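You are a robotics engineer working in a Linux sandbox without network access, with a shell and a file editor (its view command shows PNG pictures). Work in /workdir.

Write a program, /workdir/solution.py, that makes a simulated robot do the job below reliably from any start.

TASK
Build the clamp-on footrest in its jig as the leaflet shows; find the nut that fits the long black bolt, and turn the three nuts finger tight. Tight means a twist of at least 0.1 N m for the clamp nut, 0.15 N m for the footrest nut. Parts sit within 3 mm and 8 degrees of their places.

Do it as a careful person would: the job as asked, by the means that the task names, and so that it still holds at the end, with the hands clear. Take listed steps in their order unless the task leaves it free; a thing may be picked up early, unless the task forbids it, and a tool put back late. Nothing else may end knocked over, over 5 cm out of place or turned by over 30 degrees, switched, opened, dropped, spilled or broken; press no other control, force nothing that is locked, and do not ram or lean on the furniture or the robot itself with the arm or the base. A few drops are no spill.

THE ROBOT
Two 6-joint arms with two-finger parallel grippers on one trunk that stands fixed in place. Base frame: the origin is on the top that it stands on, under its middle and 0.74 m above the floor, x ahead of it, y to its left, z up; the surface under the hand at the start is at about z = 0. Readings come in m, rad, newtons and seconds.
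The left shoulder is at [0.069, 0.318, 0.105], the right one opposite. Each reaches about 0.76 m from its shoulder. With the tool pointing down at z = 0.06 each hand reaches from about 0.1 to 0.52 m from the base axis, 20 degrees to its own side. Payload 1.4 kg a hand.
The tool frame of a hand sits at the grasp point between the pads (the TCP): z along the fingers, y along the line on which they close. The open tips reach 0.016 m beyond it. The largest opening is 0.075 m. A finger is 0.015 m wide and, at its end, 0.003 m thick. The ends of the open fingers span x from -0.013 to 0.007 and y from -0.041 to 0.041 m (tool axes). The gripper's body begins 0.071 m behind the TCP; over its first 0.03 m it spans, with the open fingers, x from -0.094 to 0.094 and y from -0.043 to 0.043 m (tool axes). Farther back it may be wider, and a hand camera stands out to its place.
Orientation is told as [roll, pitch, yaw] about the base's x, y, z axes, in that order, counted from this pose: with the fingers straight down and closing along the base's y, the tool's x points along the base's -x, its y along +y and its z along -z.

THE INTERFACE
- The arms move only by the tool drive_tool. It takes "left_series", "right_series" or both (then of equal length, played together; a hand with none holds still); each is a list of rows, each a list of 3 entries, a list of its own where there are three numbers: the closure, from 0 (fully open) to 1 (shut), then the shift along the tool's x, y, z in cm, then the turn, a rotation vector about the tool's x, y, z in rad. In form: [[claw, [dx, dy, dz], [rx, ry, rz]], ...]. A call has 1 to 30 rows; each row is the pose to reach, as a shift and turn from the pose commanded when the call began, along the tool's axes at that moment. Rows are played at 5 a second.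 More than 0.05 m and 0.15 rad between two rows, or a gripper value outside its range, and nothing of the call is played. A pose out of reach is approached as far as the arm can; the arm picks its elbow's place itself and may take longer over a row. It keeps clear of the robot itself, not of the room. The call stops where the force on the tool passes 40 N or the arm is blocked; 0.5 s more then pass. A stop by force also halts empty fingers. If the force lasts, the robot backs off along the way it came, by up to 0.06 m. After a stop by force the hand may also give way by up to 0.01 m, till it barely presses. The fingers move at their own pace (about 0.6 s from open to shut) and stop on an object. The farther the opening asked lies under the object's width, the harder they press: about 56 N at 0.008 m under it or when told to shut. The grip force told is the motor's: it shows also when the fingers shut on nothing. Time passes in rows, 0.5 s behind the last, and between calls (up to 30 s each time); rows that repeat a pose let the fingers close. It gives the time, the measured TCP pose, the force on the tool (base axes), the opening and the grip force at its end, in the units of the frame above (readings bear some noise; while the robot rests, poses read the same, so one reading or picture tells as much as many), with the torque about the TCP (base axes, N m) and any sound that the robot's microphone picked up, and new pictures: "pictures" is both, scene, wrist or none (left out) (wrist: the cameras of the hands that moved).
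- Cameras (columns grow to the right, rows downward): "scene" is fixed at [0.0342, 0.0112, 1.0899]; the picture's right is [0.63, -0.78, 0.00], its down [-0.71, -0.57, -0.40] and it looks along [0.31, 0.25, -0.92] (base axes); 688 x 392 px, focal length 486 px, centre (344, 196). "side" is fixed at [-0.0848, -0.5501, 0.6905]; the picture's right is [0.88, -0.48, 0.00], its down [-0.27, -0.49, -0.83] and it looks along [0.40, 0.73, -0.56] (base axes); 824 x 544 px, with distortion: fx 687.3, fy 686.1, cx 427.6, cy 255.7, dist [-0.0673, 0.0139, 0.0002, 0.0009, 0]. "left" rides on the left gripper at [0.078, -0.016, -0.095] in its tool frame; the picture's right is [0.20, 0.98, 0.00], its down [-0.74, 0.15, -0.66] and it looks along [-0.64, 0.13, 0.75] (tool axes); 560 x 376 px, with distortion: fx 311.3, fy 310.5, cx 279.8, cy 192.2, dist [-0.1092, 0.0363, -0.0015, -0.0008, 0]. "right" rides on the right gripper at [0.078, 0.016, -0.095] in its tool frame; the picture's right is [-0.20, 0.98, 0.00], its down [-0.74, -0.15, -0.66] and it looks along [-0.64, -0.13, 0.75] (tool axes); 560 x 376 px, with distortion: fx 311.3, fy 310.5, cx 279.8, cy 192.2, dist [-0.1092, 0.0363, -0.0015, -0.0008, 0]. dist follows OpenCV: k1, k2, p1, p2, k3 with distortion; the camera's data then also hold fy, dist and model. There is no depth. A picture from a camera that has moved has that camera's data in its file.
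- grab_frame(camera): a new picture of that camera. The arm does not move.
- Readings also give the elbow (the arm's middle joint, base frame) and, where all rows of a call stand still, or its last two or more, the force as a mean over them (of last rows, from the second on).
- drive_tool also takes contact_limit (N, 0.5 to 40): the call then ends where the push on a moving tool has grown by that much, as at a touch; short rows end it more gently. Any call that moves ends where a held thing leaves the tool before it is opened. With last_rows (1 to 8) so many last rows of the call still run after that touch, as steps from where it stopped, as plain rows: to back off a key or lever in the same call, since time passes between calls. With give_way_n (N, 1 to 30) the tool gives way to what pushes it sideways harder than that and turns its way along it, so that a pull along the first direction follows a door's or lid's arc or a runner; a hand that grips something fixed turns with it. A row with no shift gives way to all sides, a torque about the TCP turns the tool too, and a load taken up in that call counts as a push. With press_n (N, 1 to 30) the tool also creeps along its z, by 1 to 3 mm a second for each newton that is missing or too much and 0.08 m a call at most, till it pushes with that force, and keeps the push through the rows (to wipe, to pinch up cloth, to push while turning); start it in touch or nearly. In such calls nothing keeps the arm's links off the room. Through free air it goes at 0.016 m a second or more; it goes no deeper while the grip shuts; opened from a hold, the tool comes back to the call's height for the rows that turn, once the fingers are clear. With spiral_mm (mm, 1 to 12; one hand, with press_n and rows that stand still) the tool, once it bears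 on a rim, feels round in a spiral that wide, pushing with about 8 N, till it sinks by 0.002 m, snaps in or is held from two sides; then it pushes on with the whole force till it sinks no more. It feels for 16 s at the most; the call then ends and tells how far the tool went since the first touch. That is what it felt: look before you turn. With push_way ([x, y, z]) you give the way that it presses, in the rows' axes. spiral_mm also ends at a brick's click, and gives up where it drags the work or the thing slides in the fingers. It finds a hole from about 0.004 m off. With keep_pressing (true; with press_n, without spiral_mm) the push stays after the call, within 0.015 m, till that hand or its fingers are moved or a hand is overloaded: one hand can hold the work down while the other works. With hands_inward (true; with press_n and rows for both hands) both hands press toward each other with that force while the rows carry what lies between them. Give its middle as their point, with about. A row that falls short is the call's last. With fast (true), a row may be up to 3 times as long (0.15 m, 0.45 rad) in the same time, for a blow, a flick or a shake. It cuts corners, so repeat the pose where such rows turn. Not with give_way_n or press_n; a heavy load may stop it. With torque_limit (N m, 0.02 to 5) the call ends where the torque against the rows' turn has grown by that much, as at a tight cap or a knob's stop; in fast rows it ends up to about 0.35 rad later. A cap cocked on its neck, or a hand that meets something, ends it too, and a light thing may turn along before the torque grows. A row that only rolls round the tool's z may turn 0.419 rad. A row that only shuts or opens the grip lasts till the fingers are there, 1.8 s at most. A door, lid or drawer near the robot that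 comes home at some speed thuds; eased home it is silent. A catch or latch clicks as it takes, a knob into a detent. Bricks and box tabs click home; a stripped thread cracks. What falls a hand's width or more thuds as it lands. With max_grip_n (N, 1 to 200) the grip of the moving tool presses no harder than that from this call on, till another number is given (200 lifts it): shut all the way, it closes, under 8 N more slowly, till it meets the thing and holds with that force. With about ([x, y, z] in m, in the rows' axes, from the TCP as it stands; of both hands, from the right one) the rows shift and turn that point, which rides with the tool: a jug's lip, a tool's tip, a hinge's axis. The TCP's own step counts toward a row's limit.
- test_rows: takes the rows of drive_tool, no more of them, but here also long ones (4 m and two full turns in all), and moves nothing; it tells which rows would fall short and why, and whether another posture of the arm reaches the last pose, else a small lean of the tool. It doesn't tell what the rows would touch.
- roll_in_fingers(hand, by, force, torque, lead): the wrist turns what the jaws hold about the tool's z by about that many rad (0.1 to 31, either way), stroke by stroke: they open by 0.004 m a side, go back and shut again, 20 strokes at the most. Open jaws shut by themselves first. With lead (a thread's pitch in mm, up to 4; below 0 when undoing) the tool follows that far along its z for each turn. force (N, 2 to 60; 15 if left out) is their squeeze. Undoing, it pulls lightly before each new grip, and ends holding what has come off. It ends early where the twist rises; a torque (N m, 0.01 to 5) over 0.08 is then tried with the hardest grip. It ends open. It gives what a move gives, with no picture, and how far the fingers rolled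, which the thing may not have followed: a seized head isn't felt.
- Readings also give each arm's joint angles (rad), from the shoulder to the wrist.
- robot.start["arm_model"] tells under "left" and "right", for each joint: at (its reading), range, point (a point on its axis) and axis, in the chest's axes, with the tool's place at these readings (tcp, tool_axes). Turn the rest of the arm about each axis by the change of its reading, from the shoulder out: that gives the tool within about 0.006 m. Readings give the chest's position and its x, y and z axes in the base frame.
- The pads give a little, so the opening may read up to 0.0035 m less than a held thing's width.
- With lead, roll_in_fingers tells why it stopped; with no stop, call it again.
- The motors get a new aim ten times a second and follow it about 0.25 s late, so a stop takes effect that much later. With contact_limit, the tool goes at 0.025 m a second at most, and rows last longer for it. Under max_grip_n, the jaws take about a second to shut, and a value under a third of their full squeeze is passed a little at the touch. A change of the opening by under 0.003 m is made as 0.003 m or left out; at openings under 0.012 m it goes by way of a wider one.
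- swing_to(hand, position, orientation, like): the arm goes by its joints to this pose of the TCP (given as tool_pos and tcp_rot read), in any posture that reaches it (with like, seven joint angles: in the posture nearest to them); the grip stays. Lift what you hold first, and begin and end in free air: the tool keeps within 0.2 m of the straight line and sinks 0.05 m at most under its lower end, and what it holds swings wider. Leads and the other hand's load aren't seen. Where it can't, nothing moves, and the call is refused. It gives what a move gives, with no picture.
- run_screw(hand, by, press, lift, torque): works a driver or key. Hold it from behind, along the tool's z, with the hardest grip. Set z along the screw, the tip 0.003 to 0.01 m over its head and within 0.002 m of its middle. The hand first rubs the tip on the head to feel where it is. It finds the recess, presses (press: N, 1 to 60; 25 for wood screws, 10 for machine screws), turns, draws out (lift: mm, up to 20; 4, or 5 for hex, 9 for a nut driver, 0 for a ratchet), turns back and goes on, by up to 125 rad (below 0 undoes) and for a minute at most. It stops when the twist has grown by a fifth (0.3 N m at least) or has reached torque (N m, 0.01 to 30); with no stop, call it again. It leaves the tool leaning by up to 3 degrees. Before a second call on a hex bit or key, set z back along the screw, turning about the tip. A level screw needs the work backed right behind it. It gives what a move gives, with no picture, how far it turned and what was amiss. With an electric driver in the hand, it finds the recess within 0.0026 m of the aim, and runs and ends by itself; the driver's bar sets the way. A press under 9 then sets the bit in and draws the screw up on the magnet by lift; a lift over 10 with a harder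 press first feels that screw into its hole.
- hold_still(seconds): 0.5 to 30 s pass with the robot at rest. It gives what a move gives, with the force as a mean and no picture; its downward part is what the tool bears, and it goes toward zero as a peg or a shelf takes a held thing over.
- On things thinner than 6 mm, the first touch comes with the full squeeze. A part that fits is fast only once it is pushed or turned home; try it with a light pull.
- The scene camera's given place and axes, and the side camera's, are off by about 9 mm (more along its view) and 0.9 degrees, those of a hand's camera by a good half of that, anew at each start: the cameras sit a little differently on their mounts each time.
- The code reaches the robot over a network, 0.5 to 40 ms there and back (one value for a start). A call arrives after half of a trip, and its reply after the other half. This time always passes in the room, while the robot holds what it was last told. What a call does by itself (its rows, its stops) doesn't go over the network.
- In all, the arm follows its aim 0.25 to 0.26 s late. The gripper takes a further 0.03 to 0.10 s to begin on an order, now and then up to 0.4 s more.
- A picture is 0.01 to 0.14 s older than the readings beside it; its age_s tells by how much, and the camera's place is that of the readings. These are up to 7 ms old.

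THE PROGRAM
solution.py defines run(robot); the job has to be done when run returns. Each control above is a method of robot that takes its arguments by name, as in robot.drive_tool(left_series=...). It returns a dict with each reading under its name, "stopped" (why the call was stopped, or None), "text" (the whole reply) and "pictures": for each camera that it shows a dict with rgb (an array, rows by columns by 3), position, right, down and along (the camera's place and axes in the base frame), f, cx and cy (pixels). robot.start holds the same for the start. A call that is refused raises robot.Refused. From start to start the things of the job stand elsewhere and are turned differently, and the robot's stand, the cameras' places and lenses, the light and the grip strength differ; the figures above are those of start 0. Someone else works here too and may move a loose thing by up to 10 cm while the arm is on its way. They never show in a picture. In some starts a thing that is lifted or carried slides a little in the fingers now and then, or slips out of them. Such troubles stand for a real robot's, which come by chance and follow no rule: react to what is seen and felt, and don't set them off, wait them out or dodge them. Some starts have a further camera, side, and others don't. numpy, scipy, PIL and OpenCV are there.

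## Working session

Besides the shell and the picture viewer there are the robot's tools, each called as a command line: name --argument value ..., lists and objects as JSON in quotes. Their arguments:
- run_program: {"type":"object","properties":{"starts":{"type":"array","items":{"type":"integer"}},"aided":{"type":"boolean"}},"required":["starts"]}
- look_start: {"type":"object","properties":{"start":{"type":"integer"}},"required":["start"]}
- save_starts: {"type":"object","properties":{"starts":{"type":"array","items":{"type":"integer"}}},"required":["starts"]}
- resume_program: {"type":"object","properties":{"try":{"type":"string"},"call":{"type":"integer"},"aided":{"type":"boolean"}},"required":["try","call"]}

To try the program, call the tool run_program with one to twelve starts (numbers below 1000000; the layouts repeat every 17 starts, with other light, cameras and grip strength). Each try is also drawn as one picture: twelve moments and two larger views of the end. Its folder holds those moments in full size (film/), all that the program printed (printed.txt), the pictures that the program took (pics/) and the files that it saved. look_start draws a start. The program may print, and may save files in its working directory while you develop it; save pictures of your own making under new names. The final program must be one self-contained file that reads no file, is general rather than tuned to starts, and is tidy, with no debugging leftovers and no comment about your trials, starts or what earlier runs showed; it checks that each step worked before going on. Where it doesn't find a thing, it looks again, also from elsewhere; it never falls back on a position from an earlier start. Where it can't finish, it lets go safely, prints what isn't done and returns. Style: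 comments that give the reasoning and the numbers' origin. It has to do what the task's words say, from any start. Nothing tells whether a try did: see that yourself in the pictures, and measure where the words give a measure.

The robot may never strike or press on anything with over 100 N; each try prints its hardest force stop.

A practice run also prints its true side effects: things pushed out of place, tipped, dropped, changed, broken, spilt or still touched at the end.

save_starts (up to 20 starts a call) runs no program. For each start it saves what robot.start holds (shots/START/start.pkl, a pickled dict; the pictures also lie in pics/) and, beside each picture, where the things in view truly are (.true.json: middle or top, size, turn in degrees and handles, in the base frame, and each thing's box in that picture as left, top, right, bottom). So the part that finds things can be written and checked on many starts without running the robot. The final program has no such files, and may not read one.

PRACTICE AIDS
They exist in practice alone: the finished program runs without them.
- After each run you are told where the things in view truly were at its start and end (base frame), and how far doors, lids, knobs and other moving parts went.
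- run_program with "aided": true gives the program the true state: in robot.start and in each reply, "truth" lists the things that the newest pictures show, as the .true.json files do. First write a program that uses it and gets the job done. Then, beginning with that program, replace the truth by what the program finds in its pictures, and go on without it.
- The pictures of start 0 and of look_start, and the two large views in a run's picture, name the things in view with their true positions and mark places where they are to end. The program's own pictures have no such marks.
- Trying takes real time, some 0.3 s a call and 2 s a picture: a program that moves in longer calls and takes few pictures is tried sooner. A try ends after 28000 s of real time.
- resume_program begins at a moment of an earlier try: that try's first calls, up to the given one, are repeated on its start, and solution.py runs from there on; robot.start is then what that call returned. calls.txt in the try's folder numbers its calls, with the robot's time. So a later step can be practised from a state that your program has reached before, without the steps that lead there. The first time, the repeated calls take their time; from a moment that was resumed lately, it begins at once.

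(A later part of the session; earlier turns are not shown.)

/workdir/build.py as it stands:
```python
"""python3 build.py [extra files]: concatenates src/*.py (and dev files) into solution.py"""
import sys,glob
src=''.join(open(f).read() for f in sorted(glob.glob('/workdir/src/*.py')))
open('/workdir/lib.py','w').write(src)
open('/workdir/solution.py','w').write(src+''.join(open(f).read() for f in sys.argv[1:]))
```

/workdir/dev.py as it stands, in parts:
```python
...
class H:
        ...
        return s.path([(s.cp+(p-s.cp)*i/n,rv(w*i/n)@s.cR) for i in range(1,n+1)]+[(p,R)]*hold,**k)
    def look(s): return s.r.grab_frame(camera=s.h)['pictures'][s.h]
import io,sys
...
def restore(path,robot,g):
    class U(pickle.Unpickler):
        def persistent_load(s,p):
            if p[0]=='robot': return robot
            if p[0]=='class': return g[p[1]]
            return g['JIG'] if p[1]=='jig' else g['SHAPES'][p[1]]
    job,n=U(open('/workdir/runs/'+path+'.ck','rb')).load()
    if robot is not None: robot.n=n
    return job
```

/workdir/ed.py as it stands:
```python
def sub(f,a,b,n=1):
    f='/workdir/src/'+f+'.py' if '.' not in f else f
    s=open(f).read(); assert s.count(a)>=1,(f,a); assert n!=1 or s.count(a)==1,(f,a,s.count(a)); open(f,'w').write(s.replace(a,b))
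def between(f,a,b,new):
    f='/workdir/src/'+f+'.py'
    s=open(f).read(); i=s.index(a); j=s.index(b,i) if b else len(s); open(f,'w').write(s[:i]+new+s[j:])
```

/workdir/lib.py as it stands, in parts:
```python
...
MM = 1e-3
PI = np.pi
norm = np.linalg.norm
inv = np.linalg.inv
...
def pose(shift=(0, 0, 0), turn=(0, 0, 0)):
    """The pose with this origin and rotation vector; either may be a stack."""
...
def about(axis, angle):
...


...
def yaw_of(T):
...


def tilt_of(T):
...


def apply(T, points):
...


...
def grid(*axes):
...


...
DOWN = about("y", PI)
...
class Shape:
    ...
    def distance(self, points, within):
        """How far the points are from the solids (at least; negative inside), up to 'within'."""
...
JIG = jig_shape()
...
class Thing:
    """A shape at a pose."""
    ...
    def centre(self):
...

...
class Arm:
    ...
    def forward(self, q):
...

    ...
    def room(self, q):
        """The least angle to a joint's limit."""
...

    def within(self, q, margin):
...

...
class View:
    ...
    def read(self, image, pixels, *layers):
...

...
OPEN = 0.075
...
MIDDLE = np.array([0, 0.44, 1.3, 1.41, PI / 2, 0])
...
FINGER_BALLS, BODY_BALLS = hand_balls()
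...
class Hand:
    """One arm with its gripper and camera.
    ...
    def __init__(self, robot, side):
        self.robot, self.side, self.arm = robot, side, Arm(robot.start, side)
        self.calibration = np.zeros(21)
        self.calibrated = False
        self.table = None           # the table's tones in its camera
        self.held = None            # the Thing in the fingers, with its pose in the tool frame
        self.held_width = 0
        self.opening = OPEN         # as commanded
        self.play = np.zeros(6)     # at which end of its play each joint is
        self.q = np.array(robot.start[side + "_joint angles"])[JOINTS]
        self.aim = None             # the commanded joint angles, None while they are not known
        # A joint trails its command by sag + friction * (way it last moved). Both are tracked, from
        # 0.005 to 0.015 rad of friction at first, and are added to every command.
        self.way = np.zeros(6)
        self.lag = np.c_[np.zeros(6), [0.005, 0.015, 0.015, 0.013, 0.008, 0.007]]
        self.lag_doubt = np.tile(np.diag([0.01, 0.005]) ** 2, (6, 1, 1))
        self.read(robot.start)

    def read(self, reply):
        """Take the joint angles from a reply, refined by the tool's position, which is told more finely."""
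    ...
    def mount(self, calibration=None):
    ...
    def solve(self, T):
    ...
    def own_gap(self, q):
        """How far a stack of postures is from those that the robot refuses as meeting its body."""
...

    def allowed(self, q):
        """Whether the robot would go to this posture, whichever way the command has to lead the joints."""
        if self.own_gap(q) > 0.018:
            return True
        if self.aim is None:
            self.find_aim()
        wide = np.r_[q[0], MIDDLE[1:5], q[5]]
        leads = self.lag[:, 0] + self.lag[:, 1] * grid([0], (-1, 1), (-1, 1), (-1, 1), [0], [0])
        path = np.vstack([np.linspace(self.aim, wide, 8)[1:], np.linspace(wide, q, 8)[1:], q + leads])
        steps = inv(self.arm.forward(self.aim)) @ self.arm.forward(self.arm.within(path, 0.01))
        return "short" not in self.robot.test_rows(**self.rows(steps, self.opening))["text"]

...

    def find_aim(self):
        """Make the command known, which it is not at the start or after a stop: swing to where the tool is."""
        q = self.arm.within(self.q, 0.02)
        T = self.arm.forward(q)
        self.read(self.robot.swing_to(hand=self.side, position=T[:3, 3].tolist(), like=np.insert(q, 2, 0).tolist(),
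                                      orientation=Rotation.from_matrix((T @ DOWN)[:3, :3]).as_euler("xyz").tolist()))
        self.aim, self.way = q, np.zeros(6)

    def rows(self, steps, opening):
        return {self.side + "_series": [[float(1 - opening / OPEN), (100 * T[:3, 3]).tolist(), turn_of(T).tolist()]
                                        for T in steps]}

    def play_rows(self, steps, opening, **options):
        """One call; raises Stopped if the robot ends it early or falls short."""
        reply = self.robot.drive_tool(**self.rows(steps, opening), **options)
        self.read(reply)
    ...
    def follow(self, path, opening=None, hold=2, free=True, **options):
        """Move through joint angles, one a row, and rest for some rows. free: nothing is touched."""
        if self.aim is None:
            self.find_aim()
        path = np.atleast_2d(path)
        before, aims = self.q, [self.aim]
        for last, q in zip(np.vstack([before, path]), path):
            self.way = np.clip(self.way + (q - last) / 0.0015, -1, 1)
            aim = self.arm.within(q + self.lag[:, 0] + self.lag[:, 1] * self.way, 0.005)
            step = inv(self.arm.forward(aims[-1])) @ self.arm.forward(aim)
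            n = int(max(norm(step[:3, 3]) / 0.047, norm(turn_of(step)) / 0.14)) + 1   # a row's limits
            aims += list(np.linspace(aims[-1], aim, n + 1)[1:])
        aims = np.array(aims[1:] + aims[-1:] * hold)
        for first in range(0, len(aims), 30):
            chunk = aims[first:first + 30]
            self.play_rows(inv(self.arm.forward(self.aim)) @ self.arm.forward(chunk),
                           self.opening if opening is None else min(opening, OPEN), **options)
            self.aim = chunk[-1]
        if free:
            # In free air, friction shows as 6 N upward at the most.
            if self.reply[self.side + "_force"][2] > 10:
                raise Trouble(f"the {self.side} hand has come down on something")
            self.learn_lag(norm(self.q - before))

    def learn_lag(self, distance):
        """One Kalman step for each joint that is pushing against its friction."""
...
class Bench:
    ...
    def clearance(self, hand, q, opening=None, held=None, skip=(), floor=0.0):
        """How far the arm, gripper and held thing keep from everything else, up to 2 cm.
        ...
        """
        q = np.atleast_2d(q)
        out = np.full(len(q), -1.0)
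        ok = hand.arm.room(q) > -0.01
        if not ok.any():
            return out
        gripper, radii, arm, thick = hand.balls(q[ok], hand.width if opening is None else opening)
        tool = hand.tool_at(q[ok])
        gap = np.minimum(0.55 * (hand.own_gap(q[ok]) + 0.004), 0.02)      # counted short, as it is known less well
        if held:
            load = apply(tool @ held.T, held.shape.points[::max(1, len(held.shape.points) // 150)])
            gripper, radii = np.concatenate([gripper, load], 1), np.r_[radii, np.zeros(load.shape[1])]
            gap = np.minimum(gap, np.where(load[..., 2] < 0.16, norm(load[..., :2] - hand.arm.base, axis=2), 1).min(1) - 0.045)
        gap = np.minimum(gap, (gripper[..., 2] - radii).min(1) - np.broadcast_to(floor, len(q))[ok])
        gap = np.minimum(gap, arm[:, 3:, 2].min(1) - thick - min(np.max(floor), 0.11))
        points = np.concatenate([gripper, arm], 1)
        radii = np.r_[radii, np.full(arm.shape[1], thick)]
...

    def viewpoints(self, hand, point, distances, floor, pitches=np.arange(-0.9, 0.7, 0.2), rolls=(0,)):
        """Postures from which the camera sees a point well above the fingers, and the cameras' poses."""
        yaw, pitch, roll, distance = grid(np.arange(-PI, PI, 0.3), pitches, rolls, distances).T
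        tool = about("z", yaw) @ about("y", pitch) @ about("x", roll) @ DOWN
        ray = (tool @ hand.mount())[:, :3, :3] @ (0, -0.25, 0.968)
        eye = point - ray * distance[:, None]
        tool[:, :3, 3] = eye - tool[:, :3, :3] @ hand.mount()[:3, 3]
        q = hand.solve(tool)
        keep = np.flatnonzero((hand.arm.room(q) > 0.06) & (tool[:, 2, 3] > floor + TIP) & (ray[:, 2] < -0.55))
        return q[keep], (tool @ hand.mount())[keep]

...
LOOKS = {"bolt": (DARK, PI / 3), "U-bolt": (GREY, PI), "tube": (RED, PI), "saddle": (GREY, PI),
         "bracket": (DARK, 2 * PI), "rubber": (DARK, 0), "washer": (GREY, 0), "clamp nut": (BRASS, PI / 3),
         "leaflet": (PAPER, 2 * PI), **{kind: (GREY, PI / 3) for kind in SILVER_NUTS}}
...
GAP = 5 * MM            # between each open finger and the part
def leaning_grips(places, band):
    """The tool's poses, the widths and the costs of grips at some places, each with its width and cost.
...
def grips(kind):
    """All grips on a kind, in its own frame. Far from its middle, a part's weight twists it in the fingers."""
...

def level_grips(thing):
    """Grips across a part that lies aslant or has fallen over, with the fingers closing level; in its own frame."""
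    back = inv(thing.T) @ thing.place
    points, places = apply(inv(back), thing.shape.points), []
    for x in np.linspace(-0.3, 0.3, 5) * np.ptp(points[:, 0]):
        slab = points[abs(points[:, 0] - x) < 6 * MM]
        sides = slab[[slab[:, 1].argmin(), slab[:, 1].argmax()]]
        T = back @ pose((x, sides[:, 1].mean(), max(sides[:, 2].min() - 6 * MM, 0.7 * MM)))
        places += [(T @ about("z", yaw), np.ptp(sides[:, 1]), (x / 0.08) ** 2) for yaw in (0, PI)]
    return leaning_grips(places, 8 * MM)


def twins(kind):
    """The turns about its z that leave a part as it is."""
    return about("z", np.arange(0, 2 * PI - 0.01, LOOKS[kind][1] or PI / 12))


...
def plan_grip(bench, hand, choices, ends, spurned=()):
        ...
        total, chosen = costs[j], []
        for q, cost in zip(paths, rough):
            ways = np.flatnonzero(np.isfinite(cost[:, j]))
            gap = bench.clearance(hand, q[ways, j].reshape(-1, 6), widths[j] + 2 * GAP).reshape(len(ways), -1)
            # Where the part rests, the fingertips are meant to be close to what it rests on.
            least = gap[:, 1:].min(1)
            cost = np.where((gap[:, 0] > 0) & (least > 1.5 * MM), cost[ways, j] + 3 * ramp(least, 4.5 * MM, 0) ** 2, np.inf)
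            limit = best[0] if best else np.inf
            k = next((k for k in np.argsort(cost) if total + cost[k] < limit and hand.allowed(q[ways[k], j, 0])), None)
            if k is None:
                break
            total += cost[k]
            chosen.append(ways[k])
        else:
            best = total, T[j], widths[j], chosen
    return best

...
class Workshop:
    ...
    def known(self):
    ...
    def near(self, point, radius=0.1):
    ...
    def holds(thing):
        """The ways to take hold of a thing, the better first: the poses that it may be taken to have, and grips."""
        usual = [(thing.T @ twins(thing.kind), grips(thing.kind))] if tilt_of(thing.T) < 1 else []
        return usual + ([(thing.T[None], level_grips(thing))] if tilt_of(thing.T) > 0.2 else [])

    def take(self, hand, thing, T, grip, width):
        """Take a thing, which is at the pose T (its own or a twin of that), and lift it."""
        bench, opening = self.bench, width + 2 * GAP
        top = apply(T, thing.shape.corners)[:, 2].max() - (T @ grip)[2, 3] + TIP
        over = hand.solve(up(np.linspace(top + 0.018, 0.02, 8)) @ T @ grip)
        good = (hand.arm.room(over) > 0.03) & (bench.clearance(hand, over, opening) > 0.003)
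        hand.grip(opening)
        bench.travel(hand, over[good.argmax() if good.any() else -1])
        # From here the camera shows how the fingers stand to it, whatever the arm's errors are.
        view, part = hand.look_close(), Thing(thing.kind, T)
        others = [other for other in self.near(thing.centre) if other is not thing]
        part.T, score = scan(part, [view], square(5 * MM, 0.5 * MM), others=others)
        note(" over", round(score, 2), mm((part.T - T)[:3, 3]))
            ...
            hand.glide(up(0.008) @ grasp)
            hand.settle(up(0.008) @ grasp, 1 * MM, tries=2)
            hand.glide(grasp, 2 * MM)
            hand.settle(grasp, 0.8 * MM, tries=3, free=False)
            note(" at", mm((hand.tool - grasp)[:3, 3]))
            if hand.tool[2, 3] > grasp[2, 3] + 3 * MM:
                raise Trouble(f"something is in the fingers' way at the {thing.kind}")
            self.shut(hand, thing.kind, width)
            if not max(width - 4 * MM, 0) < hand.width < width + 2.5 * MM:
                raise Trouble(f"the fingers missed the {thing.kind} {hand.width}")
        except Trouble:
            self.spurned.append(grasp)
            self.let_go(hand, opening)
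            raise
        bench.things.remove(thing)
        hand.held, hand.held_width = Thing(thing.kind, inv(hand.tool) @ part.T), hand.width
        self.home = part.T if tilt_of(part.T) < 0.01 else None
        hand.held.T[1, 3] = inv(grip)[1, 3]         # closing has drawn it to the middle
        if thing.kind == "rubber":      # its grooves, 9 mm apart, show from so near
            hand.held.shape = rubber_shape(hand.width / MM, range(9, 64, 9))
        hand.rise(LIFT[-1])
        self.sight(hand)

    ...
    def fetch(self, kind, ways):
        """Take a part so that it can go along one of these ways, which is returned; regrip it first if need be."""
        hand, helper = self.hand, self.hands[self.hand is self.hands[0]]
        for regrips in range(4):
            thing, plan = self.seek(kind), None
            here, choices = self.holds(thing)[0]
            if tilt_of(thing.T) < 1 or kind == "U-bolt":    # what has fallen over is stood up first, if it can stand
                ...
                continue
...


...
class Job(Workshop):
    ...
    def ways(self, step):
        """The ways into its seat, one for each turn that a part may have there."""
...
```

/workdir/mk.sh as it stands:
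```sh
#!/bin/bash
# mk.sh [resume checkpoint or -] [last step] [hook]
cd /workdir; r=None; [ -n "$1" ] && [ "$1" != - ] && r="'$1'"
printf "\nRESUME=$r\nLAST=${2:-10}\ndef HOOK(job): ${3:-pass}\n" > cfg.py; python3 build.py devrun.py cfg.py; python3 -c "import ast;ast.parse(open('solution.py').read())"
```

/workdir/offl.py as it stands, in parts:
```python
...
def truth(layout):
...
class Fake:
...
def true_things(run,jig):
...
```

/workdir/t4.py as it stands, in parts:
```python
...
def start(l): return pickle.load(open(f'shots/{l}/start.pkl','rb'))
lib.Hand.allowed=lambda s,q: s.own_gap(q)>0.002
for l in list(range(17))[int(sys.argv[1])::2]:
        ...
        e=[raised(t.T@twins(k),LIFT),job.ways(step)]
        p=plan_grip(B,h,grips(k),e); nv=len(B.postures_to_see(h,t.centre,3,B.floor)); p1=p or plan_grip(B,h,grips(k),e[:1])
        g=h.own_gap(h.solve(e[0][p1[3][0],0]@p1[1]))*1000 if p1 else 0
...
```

```bash
cd /workdir; cat > t9.py <<'E'
exec(open('t4.py').read().split("for l in list")[0])
lib.Hand.allowed=lambda s,q: True
for l,k,w,zs in ((5,'footrest nut',22,[4.5]),(9,'bolt',12,[88]),(13,'footrest nut',22,[4.5]),(15,'bolt',12,[75,88,95]),(15,'bolt',22,[1]),(0,'clamp nut',15,[4])):
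    R=Fake(start(l)); job=Job(R); hs=job.hands; B=job.bench; h=hs[0]; hs[1].q=np.array([-0.5,-0.3,1.75,1.2,PI/2,0]); h.q=np.array([0,-0.3,1.75,1.2,PI/2,0])
    T,J=truth(l); jig=pose(J); TT=true_things('start%d'%l,jig); job.jig=Thing('jig',jig,JIG); B.leaflets=[]
    B.things=[job.jig]+TT; t=min([t for t in TT if t.kind==k],key=lambda t:norm(t.centre[:2]-h.arm.base)); t.T[2,3]=0
    print(l,k,'rel',(t.centre[:2]-h.arm.base)*1000)
    for off in (0,12,(75-w)/2-4):
        G,W,C=leaning_grips([(about('z',a)@pose((0,s*off*MM,z*MM)),0,0) for a in np.arange(0,2*PI,PI/18) for s in (-1,1) for z in zs],.008)
        tools=t.T@G; q=h.solve(tools); ok=h.arm.room(q)>.03; q=q[ok]; tools=tools[ok]; g=h.own_gap(q)
        og=lib.Hand.own_gap; lib.Hand.own_gap=lambda s,q:np.ones(len(q)); c=B.clearance(h,q,min(.075,(w+2*off+10)*MM)); lib.Hand.own_gap=og
        g[c<0]=-1; i=g.argmax(); print('    off',off,'gap %.1f'%(g[i]*1000),q[i],'lean %.1f'%tilt_of(tools[i]@DOWN),'closing %.0f'%np.degrees(yaw_of(tools[i]@DOWN)),(tools[i][:3,3]-np.r_[h.arm.base,0])*1000)
E
python3 t9.py
```

```text
5 footrest nut rel [ 53.  -70.1]
    off 0 gap 11.4 [ 0.53 -0.2   2.53  1.08  1.46  0.36] lean 0.3 closing -9 [ 53.15 -70.12  20.08]
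    off 12 gap 14.1 [ 0.66 -0.04  2.46  1.1   1.44  0.31] lean 0.4 closing -19 [ 49.38 -81.55  20.13]
    off 22.5 gap 14.6 [ 0.81 -0.02  2.44  1.11  1.45  0.28] lean 0.4 closing -29 [ 42.36 -89.93  20.13]
9 bolt rel [88.1 35.1]
    off 0 gap 17.4 [-0.51 -0.44  2.28  1.4   1.55  0.21] lean 0.1 closing 41 [ 87.46  34.54 103.01]
    off 12 gap 19.5 [-0.41 -0.14  2.18  1.49  1.52  0.13] lean 0.4 closing 31 [ 94.54  24.97 103.63]
    off 27.5 gap 20.2 [-0.27 -0.41  2.26  1.39  1.54  0.27] lean 0.1 closing 31 [101.54  11.09 103.01]
13 footrest nut rel [55.9 75. ]
    off 0 gap 0.9 [-0.43 -0.22  2.55  1.07  1.72 -0.5 ] lean 0.3 closing -5 [56.05 74.99 20.08]
    off 12 gap 3.4 [-0.62 -0.28  2.55  1.04  1.67 -0.53] lean 0.2 closing 5 [54.58 86.93 19.87]
    off 22.5 gap 9.8 [-0.68 -0.26  2.53  1.03  1.68 -0.58] lean 0.2 closing 5 [53.66 97.39 19.87]
15 bolt rel [ 56.9 -45.9]
    off 0 gap 3.9 [ 0.51 -0.32  2.32  1.44  1.53  0.13] lean 0.3 closing -21 [ 57.04 -45.96  90.58]
    off 12 gap 5.7 [ 0.66 -0.21  2.29  1.45  1.52  0.11] lean 0.4 closing -31 [ 50.98 -56.34  90.63]
    off 27.5 gap 6.6 [ 0.87 -0.31  2.31  1.43  1.53  0.14] lean 0.3 closing -41 [ 38.98 -66.76  90.58]
15 bolt rel [ 56.9 -45.9]
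    off 0 gap -20.5 [-0.31 -0.17  2.65  1.1   1.32  0.49] lean 0.5 closing 49 [ 56.82 -46.    16.53]
    off 12 gap -26.8 [ 2.05 -0.72  2.81  1.28  1.78 -0.74] lean 0.3 closing -161 [ 52.85 -34.6   16.58]
    off 22.5 gap 9.0 [ 0.44 -0.2   2.55  1.06  1.45  0.41] lean 0.3 closing -1 [ 56.66 -68.4   16.58]
0 clamp nut rel [86.1 60.9]
    off 0 gap 12.1 [-0.06 -0.09  2.5   1.07  1.78 -0.52] lean 0.4 closing -28 [86.37 60.76 19.63]
    off 12 gap 21.1 [-0.08  0.04  2.44  1.09  1.83 -0.51] lean 0.5 closing -28 [91.62 71.56 19.53]
    off 26.0 gap 28.6 [-0.73  0.05  2.37  1.1   1.44  0.33] lean 0.4 closing 62 [109.2   48.96  19.63]
```

```bash
cd /workdir; cat > e4.py <<'E'
from ed import *
between('i_grip','def level_grips','def twins','''def rough_grips(thing):
    """Grips that only serve to put a part elsewhere, however it lies; in its own frame.

    The fingers close level and low. They may start from beside the part, and draw it away from what is near.
    """
    back, places = inv(thing.T) @ thing.place, []
    points = apply(inv(back), thing.shape.points)
    is_round = LOOKS[thing.kind][1] < 2 and abs(thing.T[2, 2]) > 0.99
    for x in [0] if is_round else np.linspace(-0.3, 0.3, 5) * np.ptp(points[:, 0]):
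        y, z = points[abs(points[:, 0] - x) < 6 * MM, 1:].T
        middle = (y.min() + y.max()) / 2
        height = z[abs(y - middle) > np.ptp(y) / 2 - 0.3 * MM].min()
        T = back @ pose((x, middle, max(height - 6 * MM, 0.7 * MM)))
        places += [(T @ about("z", yaw), np.ptp(y), (x / 0.08) ** 2) for yaw in np.arange(0, 6.2, PI / 12 if is_round else PI)]
    T, widths, costs = leaning_grips(places, 8 * MM)
    body = thing.shape.distance(apply(T, BODY_BALLS[:, :3]).reshape(-1, 3), 0.04).reshape(len(T), -1)
    keep = (body - BODY_BALLS[:, 3]).min(1) > 2 * MM
    aside = np.outer((0, -0.5, 0.5, -1, 1), (OPEN - widths[keep]) / 2 - GAP)
    return ((T[keep] @ pose(np.multiply.outer(aside, (0, 1, 0)))).reshape(-1, 4, 4),
            (widths[keep] + 2 * abs(aside)).ravel(), (costs[keep] + 25 * abs(aside)).ravel())


''')
sub('j_work','''        """The ways to take hold of a thing, the better first: the poses that it may be taken to have, and grips."""
        usual = [(thing.T @ twins(thing.kind), grips(thing.kind))] if tilt_of(thing.T) < 1 else []
        return usual + ([(thing.T[None], level_grips(thing))] if tilt_of(thing.T) > 0.2 else [])
''','''        """The ways to take hold of a thing, the better first: the poses that it may be taken to have, and grips."""
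        if tilt_of(thing.T) < 1:
            yield thing.T @ twins(thing.kind), grips(thing.kind)
        yield thing.T[None], rough_grips(thing)
''')
sub('j_work','self.holds(thing)[0]','next(self.holds(thing))')
sub('j_work','''        bench, opening = self.bench, width + 2 * GAP
''','''        bench, opening = self.bench, width + 2 * GAP
        width -= 2 * abs(apply(inv(grip), thing.shape.centre[None])[0, 1])
''')
sub('j_work','''            if not max(width - 4 * MM, 0) < hand.width''','''            if not 0.6 * width - 1 * MM < hand.width''')
sub('j_work','''        hand.held.T[1, 3] = inv(grip)[1, 3]         # closing has drawn it to the middle''','''        hand.held.T[1, 3] -= hand.held.centre[1]         # closing has drawn it to the middle''')
between('e_hand','    def allowed(','    def look(','''    def allowed(self, path):
        """Whether the robot would go down and up this way, given from the bottom, with the command leading it."""
        if self.own_gap(path).min() > 0.018:
            return True
        if self.aim is None:
            self.find_aim()
        wide = np.r_[path[-1, 0], MIDDLE[1:5], path[-1, 5]]
        lead = self.lag[:, 1] * np.sign(path[0] - path[1])
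        path = np.vstack([np.linspace(self.aim, wide, 8)[1:], np.linspace(wide, path[-1], 8)[1:],
                          path[::-1] + self.lag[:, 0] + lead, path + self.lag[:, 0] - lead])
        steps = inv(self.arm.forward(self.aim)) @ self.arm.forward(self.arm.within(path, 0.01))
        return "short" not in self.robot.test_rows(**self.rows(steps, self.opening))["text"]

''')
sub('i_grip','hand.allowed(q[ways[k], j, 0])','hand.allowed(q[ways[k], j])')
sub('f_plan','0.55 * (hand.own_gap(q[ok]) + 0.004)','0.5 * (hand.own_gap(q[ok]) + 0.007)')
between('e_hand','    def find_aim','    def rows(','''    def find_aim(self):
        """Make the command known, which it is not at the start or after a stop: swing to where the tool is.

        Close to its own body the robot refuses that; then the command is guessed, till the next move.
        """
        q = self.arm.within(self.q, 0.02)
        T = self.arm.forward(q)
        try:
            self.read(self.robot.swing_to(hand=self.side, position=T[:3, 3].tolist(), like=np.insert(q, 2, 0).tolist(),
                                          orientation=Rotation.from_matrix((T @ DOWN)[:3, :3]).as_euler("xyz").tolist()))
            self.aim, self.way, self.aim_known = q, np.zeros(6), True
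        except self.robot.Refused:
            self.aim = self.q + self.lag[:, 0] + self.lag[:, 1] * self.way

''')
sub('e_hand','''        self.aim = None             # the commanded joint angles, None while they are not known
''','''        self.aim, self.aim_known = self.q, False        # the commanded joint angles
''')
sub('e_hand','if self.aim is None:','if not self.aim_known:',0)
sub('e_hand','''            self.aim = None
''','''            self.aim_known = False
''')
sub('e_hand','''            self.learn_lag(norm''','''            if self.aim_known:
                self.learn_lag(norm''')
sub('f_plan','''        return q[keep], (tool @ hand.mount())[keep]''','''        keep = keep[hand.own_gap(q[keep]) > 0.02]
        return q[keep], (tool @ hand.mount())[keep]''')
sub('f_plan','pitches=np.arange(-0.9, 0.7, 0.2), rolls=(0,)):','rolls):')
sub('f_plan','grid(np.arange(-PI, PI, 0.3), pitches, rolls, distances)','grid(np.arange(-PI, PI, 0.3), np.arange(-0.9, 1, 0.2), rolls, distances)')
sub('dev.py','''    if robot is not None: robot.n=n
''','''    if robot is not None: robot.n=n
    for h in job.hands:
        if not hasattr(h,'aim_known'):
            h.aim_known=h.aim is not None
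            job.missing=[]; job.ghosts=[]; job.home=None; job.bench.fixed=g['Bench'](job.hands).fixed
            for t in job.known()+[job.jig]:
                loose=t.kind in g['LOOKS'] and t.kind!='leaflet' and t not in job.seated
                t.sure=False; t.rests=g['laid_out'](t.kind) if loose else None; t.rest=t.rests[0] if loose else np.eye(4)
''')
E
python3 e4.py; ./mk.sh - 10; sed -i 's/lambda s,q: s.own_gap(q)>0.002/lambda s,q: s.own_gap(q).min()>0.002/; s/p1=p or plan_grip(B,h,grips(k),e\[:1\])/t.rest=resting(k); p1=p or plan_grip(B,h,grips(k),e[:1]) or plan_grip(B,h,rough_grips(t),[e[0][:1]])/' t4.py; python3 t4.py 0 0 > o1 & python3 t4.py 1 0; wait; cat o1
```

```text
1 1s foo 1.0(-0.2) r134 g3 v3 |
3 1s sad 0.9(0.6) r115 g16 v3 | cla 1.2(0.5) r95 g9 v3 | cla 0.0(-0.1) r170 g16 v3 |
5 1s cla 0.8(0.2) r119 g3 v3 | **foo-rg0.6 r88 g10 v0 |
7 1s 
9 1s bol 0.4(-0.1) r95 g8 v0 |
11 2s 
13 2s **foo-rg0.9 r94 g9 v3 |
15 3s **bol-rg1.7 r73 g9 v0 |
0 2s cla 0.7(0.2) r105 g5 v3 | rub 0.2(-0.5) r138 g13 v3 | **foo-rg0.2 r115 g22 v3 |
2 1s rub 0.1(-0.4) r141 g15 v3 |
4 1s 
6 1s cla 0.7(0.2) r111 g6 v3 |
8 1s 
10 2s 
12 1s sad 1.2(0.0) r130 g3 v3 |
14 4s **tub-rg0.1 r220 g26 v3 | **sad-NO r415 g0 v3 |
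16 1s 
```

```bash
cd /workdir; ls; wc -l src/*.py; cat mk.sh; cat devrun.py; cat cfg.py; ls runs | tail -20
```

```text
__pycache__
build.py
cfg.py
dev.py
devrun.py
e1.py
e2.py
e3.py
e4.py
ed.py
edge.py
exp1.py
exp2.py
exp3.py
exp4.py
exp5.py
exp6.py
fingfit.py
jigfit.py
kin.py
kinfit.py
lib.py
mk.sh
mont.py
o1
off.py
offl.py
old
partfit.py
pics
runs
selfit.py
selfm.pkl
selfx.npy
shapefit.py
shapes.py
shots
solution.py
src
start0
t.py
t2.py
t3.py
t4.py
t5.py
t6.py
t7.py
t8.py
t9.py
truthtab.py
v
vis.py
    84 src/a_geom.py
   189 src/b_shapes.py
    78 src/c_arm.py
   241 src/d_view.py
   264 src/e_hand.py
   195 src/f_plan.py
   154 src/g_calib.py
   218 src/h_find.py
   121 src/i_grip.py
   299 src/j_work.py
   315 src/k_job.py
  2158 total
#!/bin/bash
# mk.sh [resume checkpoint or -] [last step] [hook]
cd /workdir; r=None; [ -n "$1" ] && [ "$1" != - ] && r="'$1'"
printf "\nRESUME=$r\nLAST=${2:-10}\ndef HOOK(job): ${3:-pass}\n" > cfg.py; python3 build.py devrun.py cfg.py; python3 -c "import ast;ast.parse(open('solution.py').read())"


import sys,time,pickle,os,traceback; sys.path.insert(0,'/workdir')
import dev
LOG=[]
def note(*a,**k):
    print(*a,**k,file=LOG[0],flush=True)
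    if a and str(a[0]).startswith(('TROUBLE','seek','bring')): print(str(a[0]),*a[1:])
def mm(v): return str(np.round(np.asarray(v)*1000,1).tolist()).replace(' ','')
def run(robot):
    LOG[:]=[open('notes.txt','w')]
    robot=dev.Log(robot); np.set_printoptions(suppress=True,linewidth=200)
    if RESUME: job=dev.restore(RESUME,robot,globals()); first=int(RESUME.split('/s')[1])
    if RESUME: HOOK(job)
    else:
        job=Job(robot); job.set_up(); first=0; note('checkpoint 0 call',dev.save(job,robot,'s0'))
    try:
        for i in range(first,LAST):
            job.do(i); note('checkpoint',i+1,'call',dev.save(job,robot,'s%d'%(i+1)))
        job.park(job.hand); print('DONE')
    except Trouble as t: print('FAILED step',i,t)
    except Exception: print(traceback.format_exc()[-700:])

RESUME=None
LAST=10
def HOOK(job): pass
007_start16
007_start5
007_start6
007_start9
008_start8
009_start8
010_start8
011_start8
012_start8
013_start8
014_start8
015_start17
015_start18
015_start19
015_start20
015_start21
015_start22
015_start23
015_start24
016_start8
```

```bash
cd /workdir; cat src/a_geom.py src/b_shapes.py src/c_arm.py
```

```text
"""Builds the clamp-on footrest in its jig.

The arm's readings are several degrees off, and the parts fit within half a millimetre. So the
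program first calibrates the arm and its camera on the jig, and from then on measures everything
by fitting models of the parts to the edges in the hand camera's pictures: the part on the table
before each grasp, and the held part together with its seat before each insertion.

Poses are 4 x 4 matrices in the base frame, in metres. Shapes are given in millimetres.
"""
import copy
import functools
import itertools

import cv2
import numpy as np
from scipy import ndimage
from scipy.spatial import ConvexHull
from scipy.spatial.transform import Rotation

MM = 1e-3
PI = np.pi
norm = np.linalg.norm
inv = np.linalg.inv


class Trouble(Exception):
    """A step did not work out; it may be tried again."""


class Stopped(Trouble):
    """The robot ended a move early."""


# ---------------------------------------------------------------------------------- geometry

def pose(shift=(0, 0, 0), turn=(0, 0, 0)):
    """The pose with this origin and rotation vector; either may be a stack."""
    shift, turn = np.broadcast_arrays(np.asarray(shift, float), np.asarray(turn, float))
    T = np.zeros(shift.shape[:-1] + (4, 4))
    T[..., :3, :3] = Rotation.from_rotvec(turn.reshape(-1, 3).copy()).as_matrix().reshape(T.shape[:-2] + (3, 3))
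    T[..., :3, 3] = shift
    T[..., 3, 3] = 1
    return T


def about(axis, angle):
    return pose(turn=np.multiply.outer(angle, np.eye(3)["xyz".index(axis)]))


def up(height):
    return pose(np.multiply.outer(height, [0, 0, 1.0]))


def turn_of(T):
    return Rotation.from_matrix(T[..., :3, :3]).as_rotvec()


def yaw_of(T):
    return np.arctan2(T[..., 1, 0], T[..., 0, 0])


def tilt_of(T):
    return np.arccos(np.clip(T[..., 2, 2], -1, 1))


def apply(T, points):
    return points @ np.swapaxes(T[..., :3, :3], -1, -2) + T[..., None, :3, 3]


def moved(T, x):
    """T shifted by x[:3] and turned about its own origin by x[3:], both along its own axes."""
    return T @ pose(x[..., :3], x[..., 3:6])


def wrap(angle, period=2 * PI):
    return (angle + period / 2) % period - period / 2


def grid(*axes):
    return np.stack(np.meshgrid(*axes, indexing="ij"), -1).reshape(-1, len(axes)).astype(float)


# The tool pointing straight down, closing along the base's y: the interface's zero orientation.
DOWN = about("y", PI)


# ---------------------------------------------------------------------------------- shapes

def ring(radius, z, x=0, y=0, n=24):
    angle = np.arange(n) * 2 * PI / n
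    return np.c_[x + radius * np.cos(angle), y + radius * np.sin(angle), np.full(n, float(z))]


def cylinder(radius, z0, z1, x=0, y=0, n=24):
    return np.vstack([ring(radius, z0, x, y, n), ring(radius, z1, x, y, n)])


def box(x0, x1, y0, y1, z0, z1):
    return grid((x0, x1), (y0, y1), (z0, z1))


class Shape:
    """Convex solids with points along their edges.

    Of smooth solids only the outline shows. Holes are loops on faces that look up, grooves are
    loops round the z axis, and lines show from the +x side.
    """

    def __init__(self, solids, holes=(), smooth=(), grooves=(), lines=(), step=1.2):
        self.solids = [points * MM for points in list(solids) + list(smooth)]
        self.corners = np.vstack(self.solids)
        self.planes, edges = [], []
        for k, points in enumerate(self.solids):
            hull = ConvexHull(points)
            self.planes.append(np.unique(hull.equations.round(6), axis=0))
            faces = hull.equations[:, :3]
            for f, (corners, neighbours) in enumerate(zip(hull.simplices, hull.neighbors)):
                for j, g in enumerate(neighbours):
                    cos = faces[f] @ faces[g]
                    if g > f and cos < 0.9999 and (k < len(solids) or cos > 0.8):
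                        edges.append([*points[np.delete(corners, j)], faces[f], faces[g]])
        for loop in holes:
            edges += [[a * MM, b * MM, (0, 0, 1), (0, 0, 1)] for a, b in zip(loop, np.roll(loop, 1, 0))]
        for loop in grooves:
            outward = loop * (1, 1, 0) / norm(loop[:, :2], axis=1)[:, None]
            edges += [[a * MM, b * MM, n, n] for a, b, n in zip(loop, np.roll(loop, 1, 0), outward)]
        for line in lines:
            edges += [[a * MM, b * MM, (1, 0, 0), (1, 0, 0)] for a, b in zip(line, line[1:])]
        a, b, left, right = np.transpose(edges, (1, 0, 2))
        length = norm(b - a, axis=1)
        count = np.maximum(1, np.round(length / (step * MM))).astype(int)
        e = np.repeat(np.arange(len(a)), count)
        along = np.concatenate([(np.arange(n) + 0.5) / n for n in count])
        self.points = a[e] + (b - a)[e] * along[:, None]
        self.tangents = ((b - a) / length[:, None])[e]
        self.faces = np.stack([left[e], right[e]])
        cos = (left * right).sum(1)[e]
        self.sharp = (cos < 0.8) | (cos > 0.99999)
        self.balls = [self.ball(points) for points in self.solids]
        self.centre, self.radius = self.ball(self.corners)

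    @staticmethod
    def ball(points):
        centre = (points.max(0) + points.min(0)) / 2
        return centre, norm(points - centre, axis=1).max()

    def hides(self, eye, points, grow):
        """Which points lie behind the solids, grown by so much, as seen from the eye."""
        length = norm(points - eye, axis=1)
        rays = (points - eye) / length[:, None]
        hidden = np.zeros(len(points), bool)
        for planes, (centre, radius) in zip(self.planes, self.balls):
            off = centre - eye
            k = np.flatnonzero((off @ off - (rays @ off) ** 2 < (radius + abs(grow)) ** 2) & ~hidden)
            slope = rays[k] @ planes[:, :3].T + 1e-12
            cut = (grow - planes[:, :3] @ eye - planes[:, 3]) / slope
            enter, leave = np.where(slope < 0, cut, 0).max(1), np.where(slope > 0, cut, 9).min(1)
            hidden[k] = (enter < leave) & (enter < length[k])
        return hidden

    def seen(self, eye):
        """The edge points that show from the eye: sharp edges that face it, and the outline."""
        rays = eye - self.points
        a, b = (self.faces * rays).sum(2) / norm(rays, axis=1)
        k = np.flatnonzero(np.where(self.sharp, np.maximum(a, b) > 0.05, a * b < 0))
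        return k[~self.hides(eye, self.points[k], -0.15 * MM)]

    def distance(self, points, within):
        """How far the points are from the solids (at least; negative inside), up to 'within'."""
        out = np.full(len(points), float(within))
        near = np.flatnonzero(((points - self.centre) ** 2).sum(1) < (self.radius + within) ** 2)
        for planes, (centre, radius) in zip(self.planes, self.balls):
            k = near[((points[near] - centre) ** 2).sum(1) < (radius + within) ** 2]
            out[k] = np.minimum(out[k], (points[k] @ planes[:, :3].T + planes[:, 3]).max(1))
        return out


# The sizes below were measured on the parts with the calibrated hand camera. Each part has its
# origin in the middle of its underside and its length along x; the tube's is in its middle.
LEG = 19                # half the distance between the U-bolt's legs
U_Y, POST_Y = 27.5, -44.5       # where the U-bolt and the long bolt stand in the jig
BRACKET_HOLES = ((4.5, -45.5), (4.5, -7.5), (7.4, 45.5))


def jig_shape():
    solids = [box(-63.7, 63.7, -72.15, 72.15, 0, 11.8), cylinder(17.9, 11.8, 46.5, y=POST_Y, n=32),
              cylinder(18, 46.5, 54, y=POST_Y, n=6)]
    for s in (-1, 1):
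        solids += [box(s * 58.4, s * 60.9, U_Y - 20, U_Y + 20, 11.8, 34),                 # a cradle's end
                   box(-8.9, 8.9, U_Y + s * 25.4, U_Y + s * 29, 11.8, 36)]                # a fork's back
        for t in (-1, 1):
            solids += [box(s * 46.1, s * 58.4, U_Y + t * 14.5, U_Y + t * 20, 11.8, 33.2),  # their sides
                       box(s * 4.3, s * 8.9, U_Y + t * 15.5, U_Y + t * 25.4, 11.8, 33.1),
                       cylinder(4.3, 11.8, 15.1, s * 56, t * 64.5, 6)]                     # a screw
    return Shape(solids, [ring(12.86, 54, y=POST_Y, n=6)], step=2.5)


def u_bolt_shape():
    rings = [apply(about("y", a), ring(4, 0, x=LEG, n=16)) + (0, 0, 23) for a in np.linspace(0, PI, 11)]
    return Shape([cylinder(4, 60, 61, s * LEG, n=16) for s in (-1, 1)],
                 smooth=[cylinder(4, 23, 60, s * LEG, n=16) for s in (-1, 1)]
                 + [np.vstack(pair) for pair in zip(rings, rings[1:])])


def rubber_shape(width=34, grooves=()):
    """It squashes to the width between the fingers."""
    squash = (1, width / 34, 1)
    return Shape([np.vstack([cylinder(16.9, 1.5, 70.5, n=32), cylinder(14.2, 0, 72, n=32)]) * squash],
                 [ring(6.8, 72) * squash], grooves=[ring(16.9, z, n=32) * squash for z in grooves])


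def nut_shape(flange, corner, hole, height):
    return Shape([cylinder(flange, 0, 1.8), cylinder(corner, 1.8, height, n=6)], [ring(hole, height)], step=0.8)


def finger_shape():
    """The finger on the tool's +y side, with its inner face at y = 0: (z, back edge, thickness)."""
    cuts = [(14.5, -6, 2.7), (3, -14.8, 4.7), (-17, -33, 9.5), (-37, -51, 17.5), (-55, -80, 25), (-68, -94, 25)]
    layers = [box(back, 6.3, 0, thick, z, z)[::2] for z, back, thick in cuts]
    return Shape([np.vstack(pair) for pair in zip(layers, layers[1:])])


def open_fingers_outline():
    """The open fingers' outline as their camera sees it: each one's outer front and inner back edge."""
    front = [(6.2, 22.4, -48.2), (6.3, 15.9, -32.7), (6.4, 8.5, -15.5), (6, 7, -9.4), (6.4, 4.5, 3.2), (6, 3, 13.1)]
    back = [(5, 0, 14.5), (-6.1, -0.1, 13.5), (-8.8, -0.2, 10.1), (-18.2, -0.1, 0), (-28.9, 0.7, -11.9),
            (-40.8, 1.5, -25), (-51.3, 2.2, -36.7)]
    lines = [np.add(line, (0, 37.5, 0)) * (1, s, 1) for line in (front, back) for s in (-1, 1)]
    return Shape([box(-94, -84, -10, 10, -90, -71)], lines=lines, step=2)


JIG = jig_shape()
FINGER = finger_shape()
OPEN_FINGERS = open_fingers_outline()
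TIP = 14.5 * MM         # how far the fingertips reach beyond the TCP
SHAPES = {
    "bolt": Shape([cylinder(11, 0, 7.5, n=6), cylinder(6, 7.5, 105)]),
    "U-bolt": u_bolt_shape(),
    "tube": Shape([cylinder(r, -half, half, n=32)[:, [2, 0, 1]] for r, half in ((14, 52), (13.9, 55))]),
    "saddle": Shape([box(-29.1, 29.1, -11.1, 11.1, 0, 14)], [ring(4.35, 14, s * LEG) for s in (-1, 1)]),
    "bracket": Shape([np.vstack([cylinder(15, 0, 6, s * 45.5) for s in (-1, 1)])],
                     [ring(r, 6, x) for r, x in BRACKET_HOLES]),
    "rubber": rubber_shape(),
    "washer": Shape([cylinder(16, 0, 3, n=32)], [ring(7.5, 3)]),
    "clamp nut": nut_shape(8.9, 7.45, 4.3, 11),
    "footrest nut": nut_shape(13, 11, 7, 14),           # M12, as the long bolt is
    "oversize nut": nut_shape(15, 12.8, 8.4, 15),
    "undersize nut": nut_shape(11.5, 9.5, 6.2, 13),
    "rest": Shape([box(-39, 39, -21.2, 21.2, 0, 2.8)] + [box(s * 39, s * 44.5, -21.2, 21.2, 0, 10) for s in (-1, 1)]),
    "puck": Shape([cylinder(10, 0, 10)]),               # the wooden blocks under the bracket and the washer
    # A3 card that leans back at 63 degrees; its origin is in the middle of its front edge.
    "leaflet": Shape([np.array([(x, y, z) for x, z in ((0, 0), (135, 265), (193, 0)) for y in (-210, 210)], float)], step=6),
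}


class Thing:
    """A shape at a pose."""

    def __init__(self, kind, T, shape=None):
        self.kind, self.T, self.shape = kind, T, shape or SHAPES[kind]
        self.score = 0          # how well it fits the pictures
        self.rests = None       # of a loose thing: the ways in which it may be lying
        self.rest = np.eye(4)   # and the one in which it does
        self.sure = False       # whether it has been seen from near

    @property
    def centre(self):
        return apply(self.T, self.shape.centre[None])[0]

    @property
    def place(self):
        """The level pose on the table under its middle."""
        return pose(self.centre * (1, 1, 0)) @ about("z", yaw_of(self.T @ inv(self.rest)))


# ---------------------------------------------------------------------------------- kinematics

JOINTS = [0, 1, 3, 4, 5, 6]     # the readings list seven angles, of which the third is a dummy


class Arm:
    """The arm as its readings describe it: a waist, three parallel joints, wrist tilt and roll."""

    def __init__(self, start, side):
        model = start["arm_model"][side]
        self.limits = np.array(model["range"])[JOINTS]
        points = np.array(model["point"])[JOINTS] + start["chest position"]
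        axes = np.array(model["axis"])[JOINTS]
        tool = pose(np.add(model["tcp"], start["chest position"]))
        tool[:3, :3] = np.transpose(model["tool_axes"])
        # Turned back to all angles zero, the arm stands square to the base's axes.
        self.set_joints(points, axes / norm(axes, axis=1)[:, None])
        back = self.links(-np.array(model["at"])[JOINTS])
        self.points = np.array([apply(T, p[None])[0] for T, p in zip(back, points)])
        self.points[:, 1] = self.points[0, 1]
        self.points[4:] = self.points[3, 0], self.points[0, 1], self.points[4, 2]
        self.axes = np.round([T[:3, :3] @ a for T, a in zip(back, axes)])
        self.set_joints(self.points, self.axes)
        self.tool = back[5] @ tool
        self.tool[:3, :3] = np.round(self.tool[:3, :3])
        self.base = self.points[0, :2]

    def set_joints(self, points, axes):
        self.twists = np.zeros((6, 4, 4))
        self.twists[:, :3, :3] = np.cross(np.eye(3), axes[:, None])
        self.twists[:, :3, 3] = np.cross(points, axes)

    def links(self, q):
        """How each link has moved from where it is at all angles zero."""
        q = np.asarray(q)[..., None, None]
        T = np.eye(4) + np.sin(q) * self.twists + (1 - np.cos(q)) * (self.twists @ self.twists)
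        for i in range(1, 6):
            T[..., i, :, :] = T[..., i - 1, :, :] @ T[..., i, :, :]
        return T

    def forward(self, q):
        return self.links(q)[..., 5, :, :] @ self.tool

    def inverse(self, T):
        """Joint angles with the elbow up, in closed form; NaN beyond the arm's length."""
        motion = T @ inv(self.tool)
        wrist = apply(motion, self.points[4:5])[..., 0, :]
        out = wrist[..., :2] - self.base
        waist = np.arctan2(out[..., 1], out[..., 0])
        M = about("z", -waist) @ motion
        sign = self.axes[4, 0]
        pitch = np.arctan2(sign * M[..., 0, 1], sign * M[..., 2, 1]) % (2 * PI)
        tilt = np.arccos(np.clip(M[..., 1, 1], -1, 1))
        roll = np.arctan2(sign * M[..., 1, 0], -sign * M[..., 1, 2])
        # In the arm's plane a vector is z + ix, so that a turn about y is a factor exp(i angle).
        shoulder, elbow, fore, hand = self.points[1:5, 2] + 1j * (self.points[1:5, 0] - self.base[0])
        reach = wrist[..., 2] + 1j * norm(out, axis=-1) - (hand - fore) * np.exp(1j * pitch) - shoulder
        upper, lower = elbow - shoulder, fore - elbow
        cos = (abs(reach) ** 2 - abs(upper) ** 2 - abs(lower) ** 2) / (2 * abs(upper) * abs(lower))
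        q3 = np.arccos(np.where(abs(cos) < 1, cos, np.nan)) - np.angle(lower / upper)
        q2 = np.angle(reach) - np.angle(upper + lower * np.exp(1j * q3))
        return np.stack([waist * self.axes[0, 2], q2, q3, pitch - q2 - q3, tilt, roll], -1)

    def room(self, q):
        """The least angle to a joint's limit."""
        return np.nan_to_num(np.minimum(q - self.limits[:, 0], self.limits[:, 1] - q), nan=-1).min(-1)

    def within(self, q, margin):
        return np.clip(q, self.limits[:, 0] + margin, self.limits[:, 1] - margin)

    def jacobian(self, q):
        """Shift and turn of the tool (base axes) for each joint."""
        L = self.links(q)
        axes = np.einsum("iab,ib->ia", L[:, :3, :3], self.axes)
        points = np.einsum("iab,ib->ia", L[:, :3, :3], self.points) + L[:, :3, 3]
        return np.vstack([np.cross(axes, (L[5] @ self.tool)[:3, 3] - points).T, axes.T])
```

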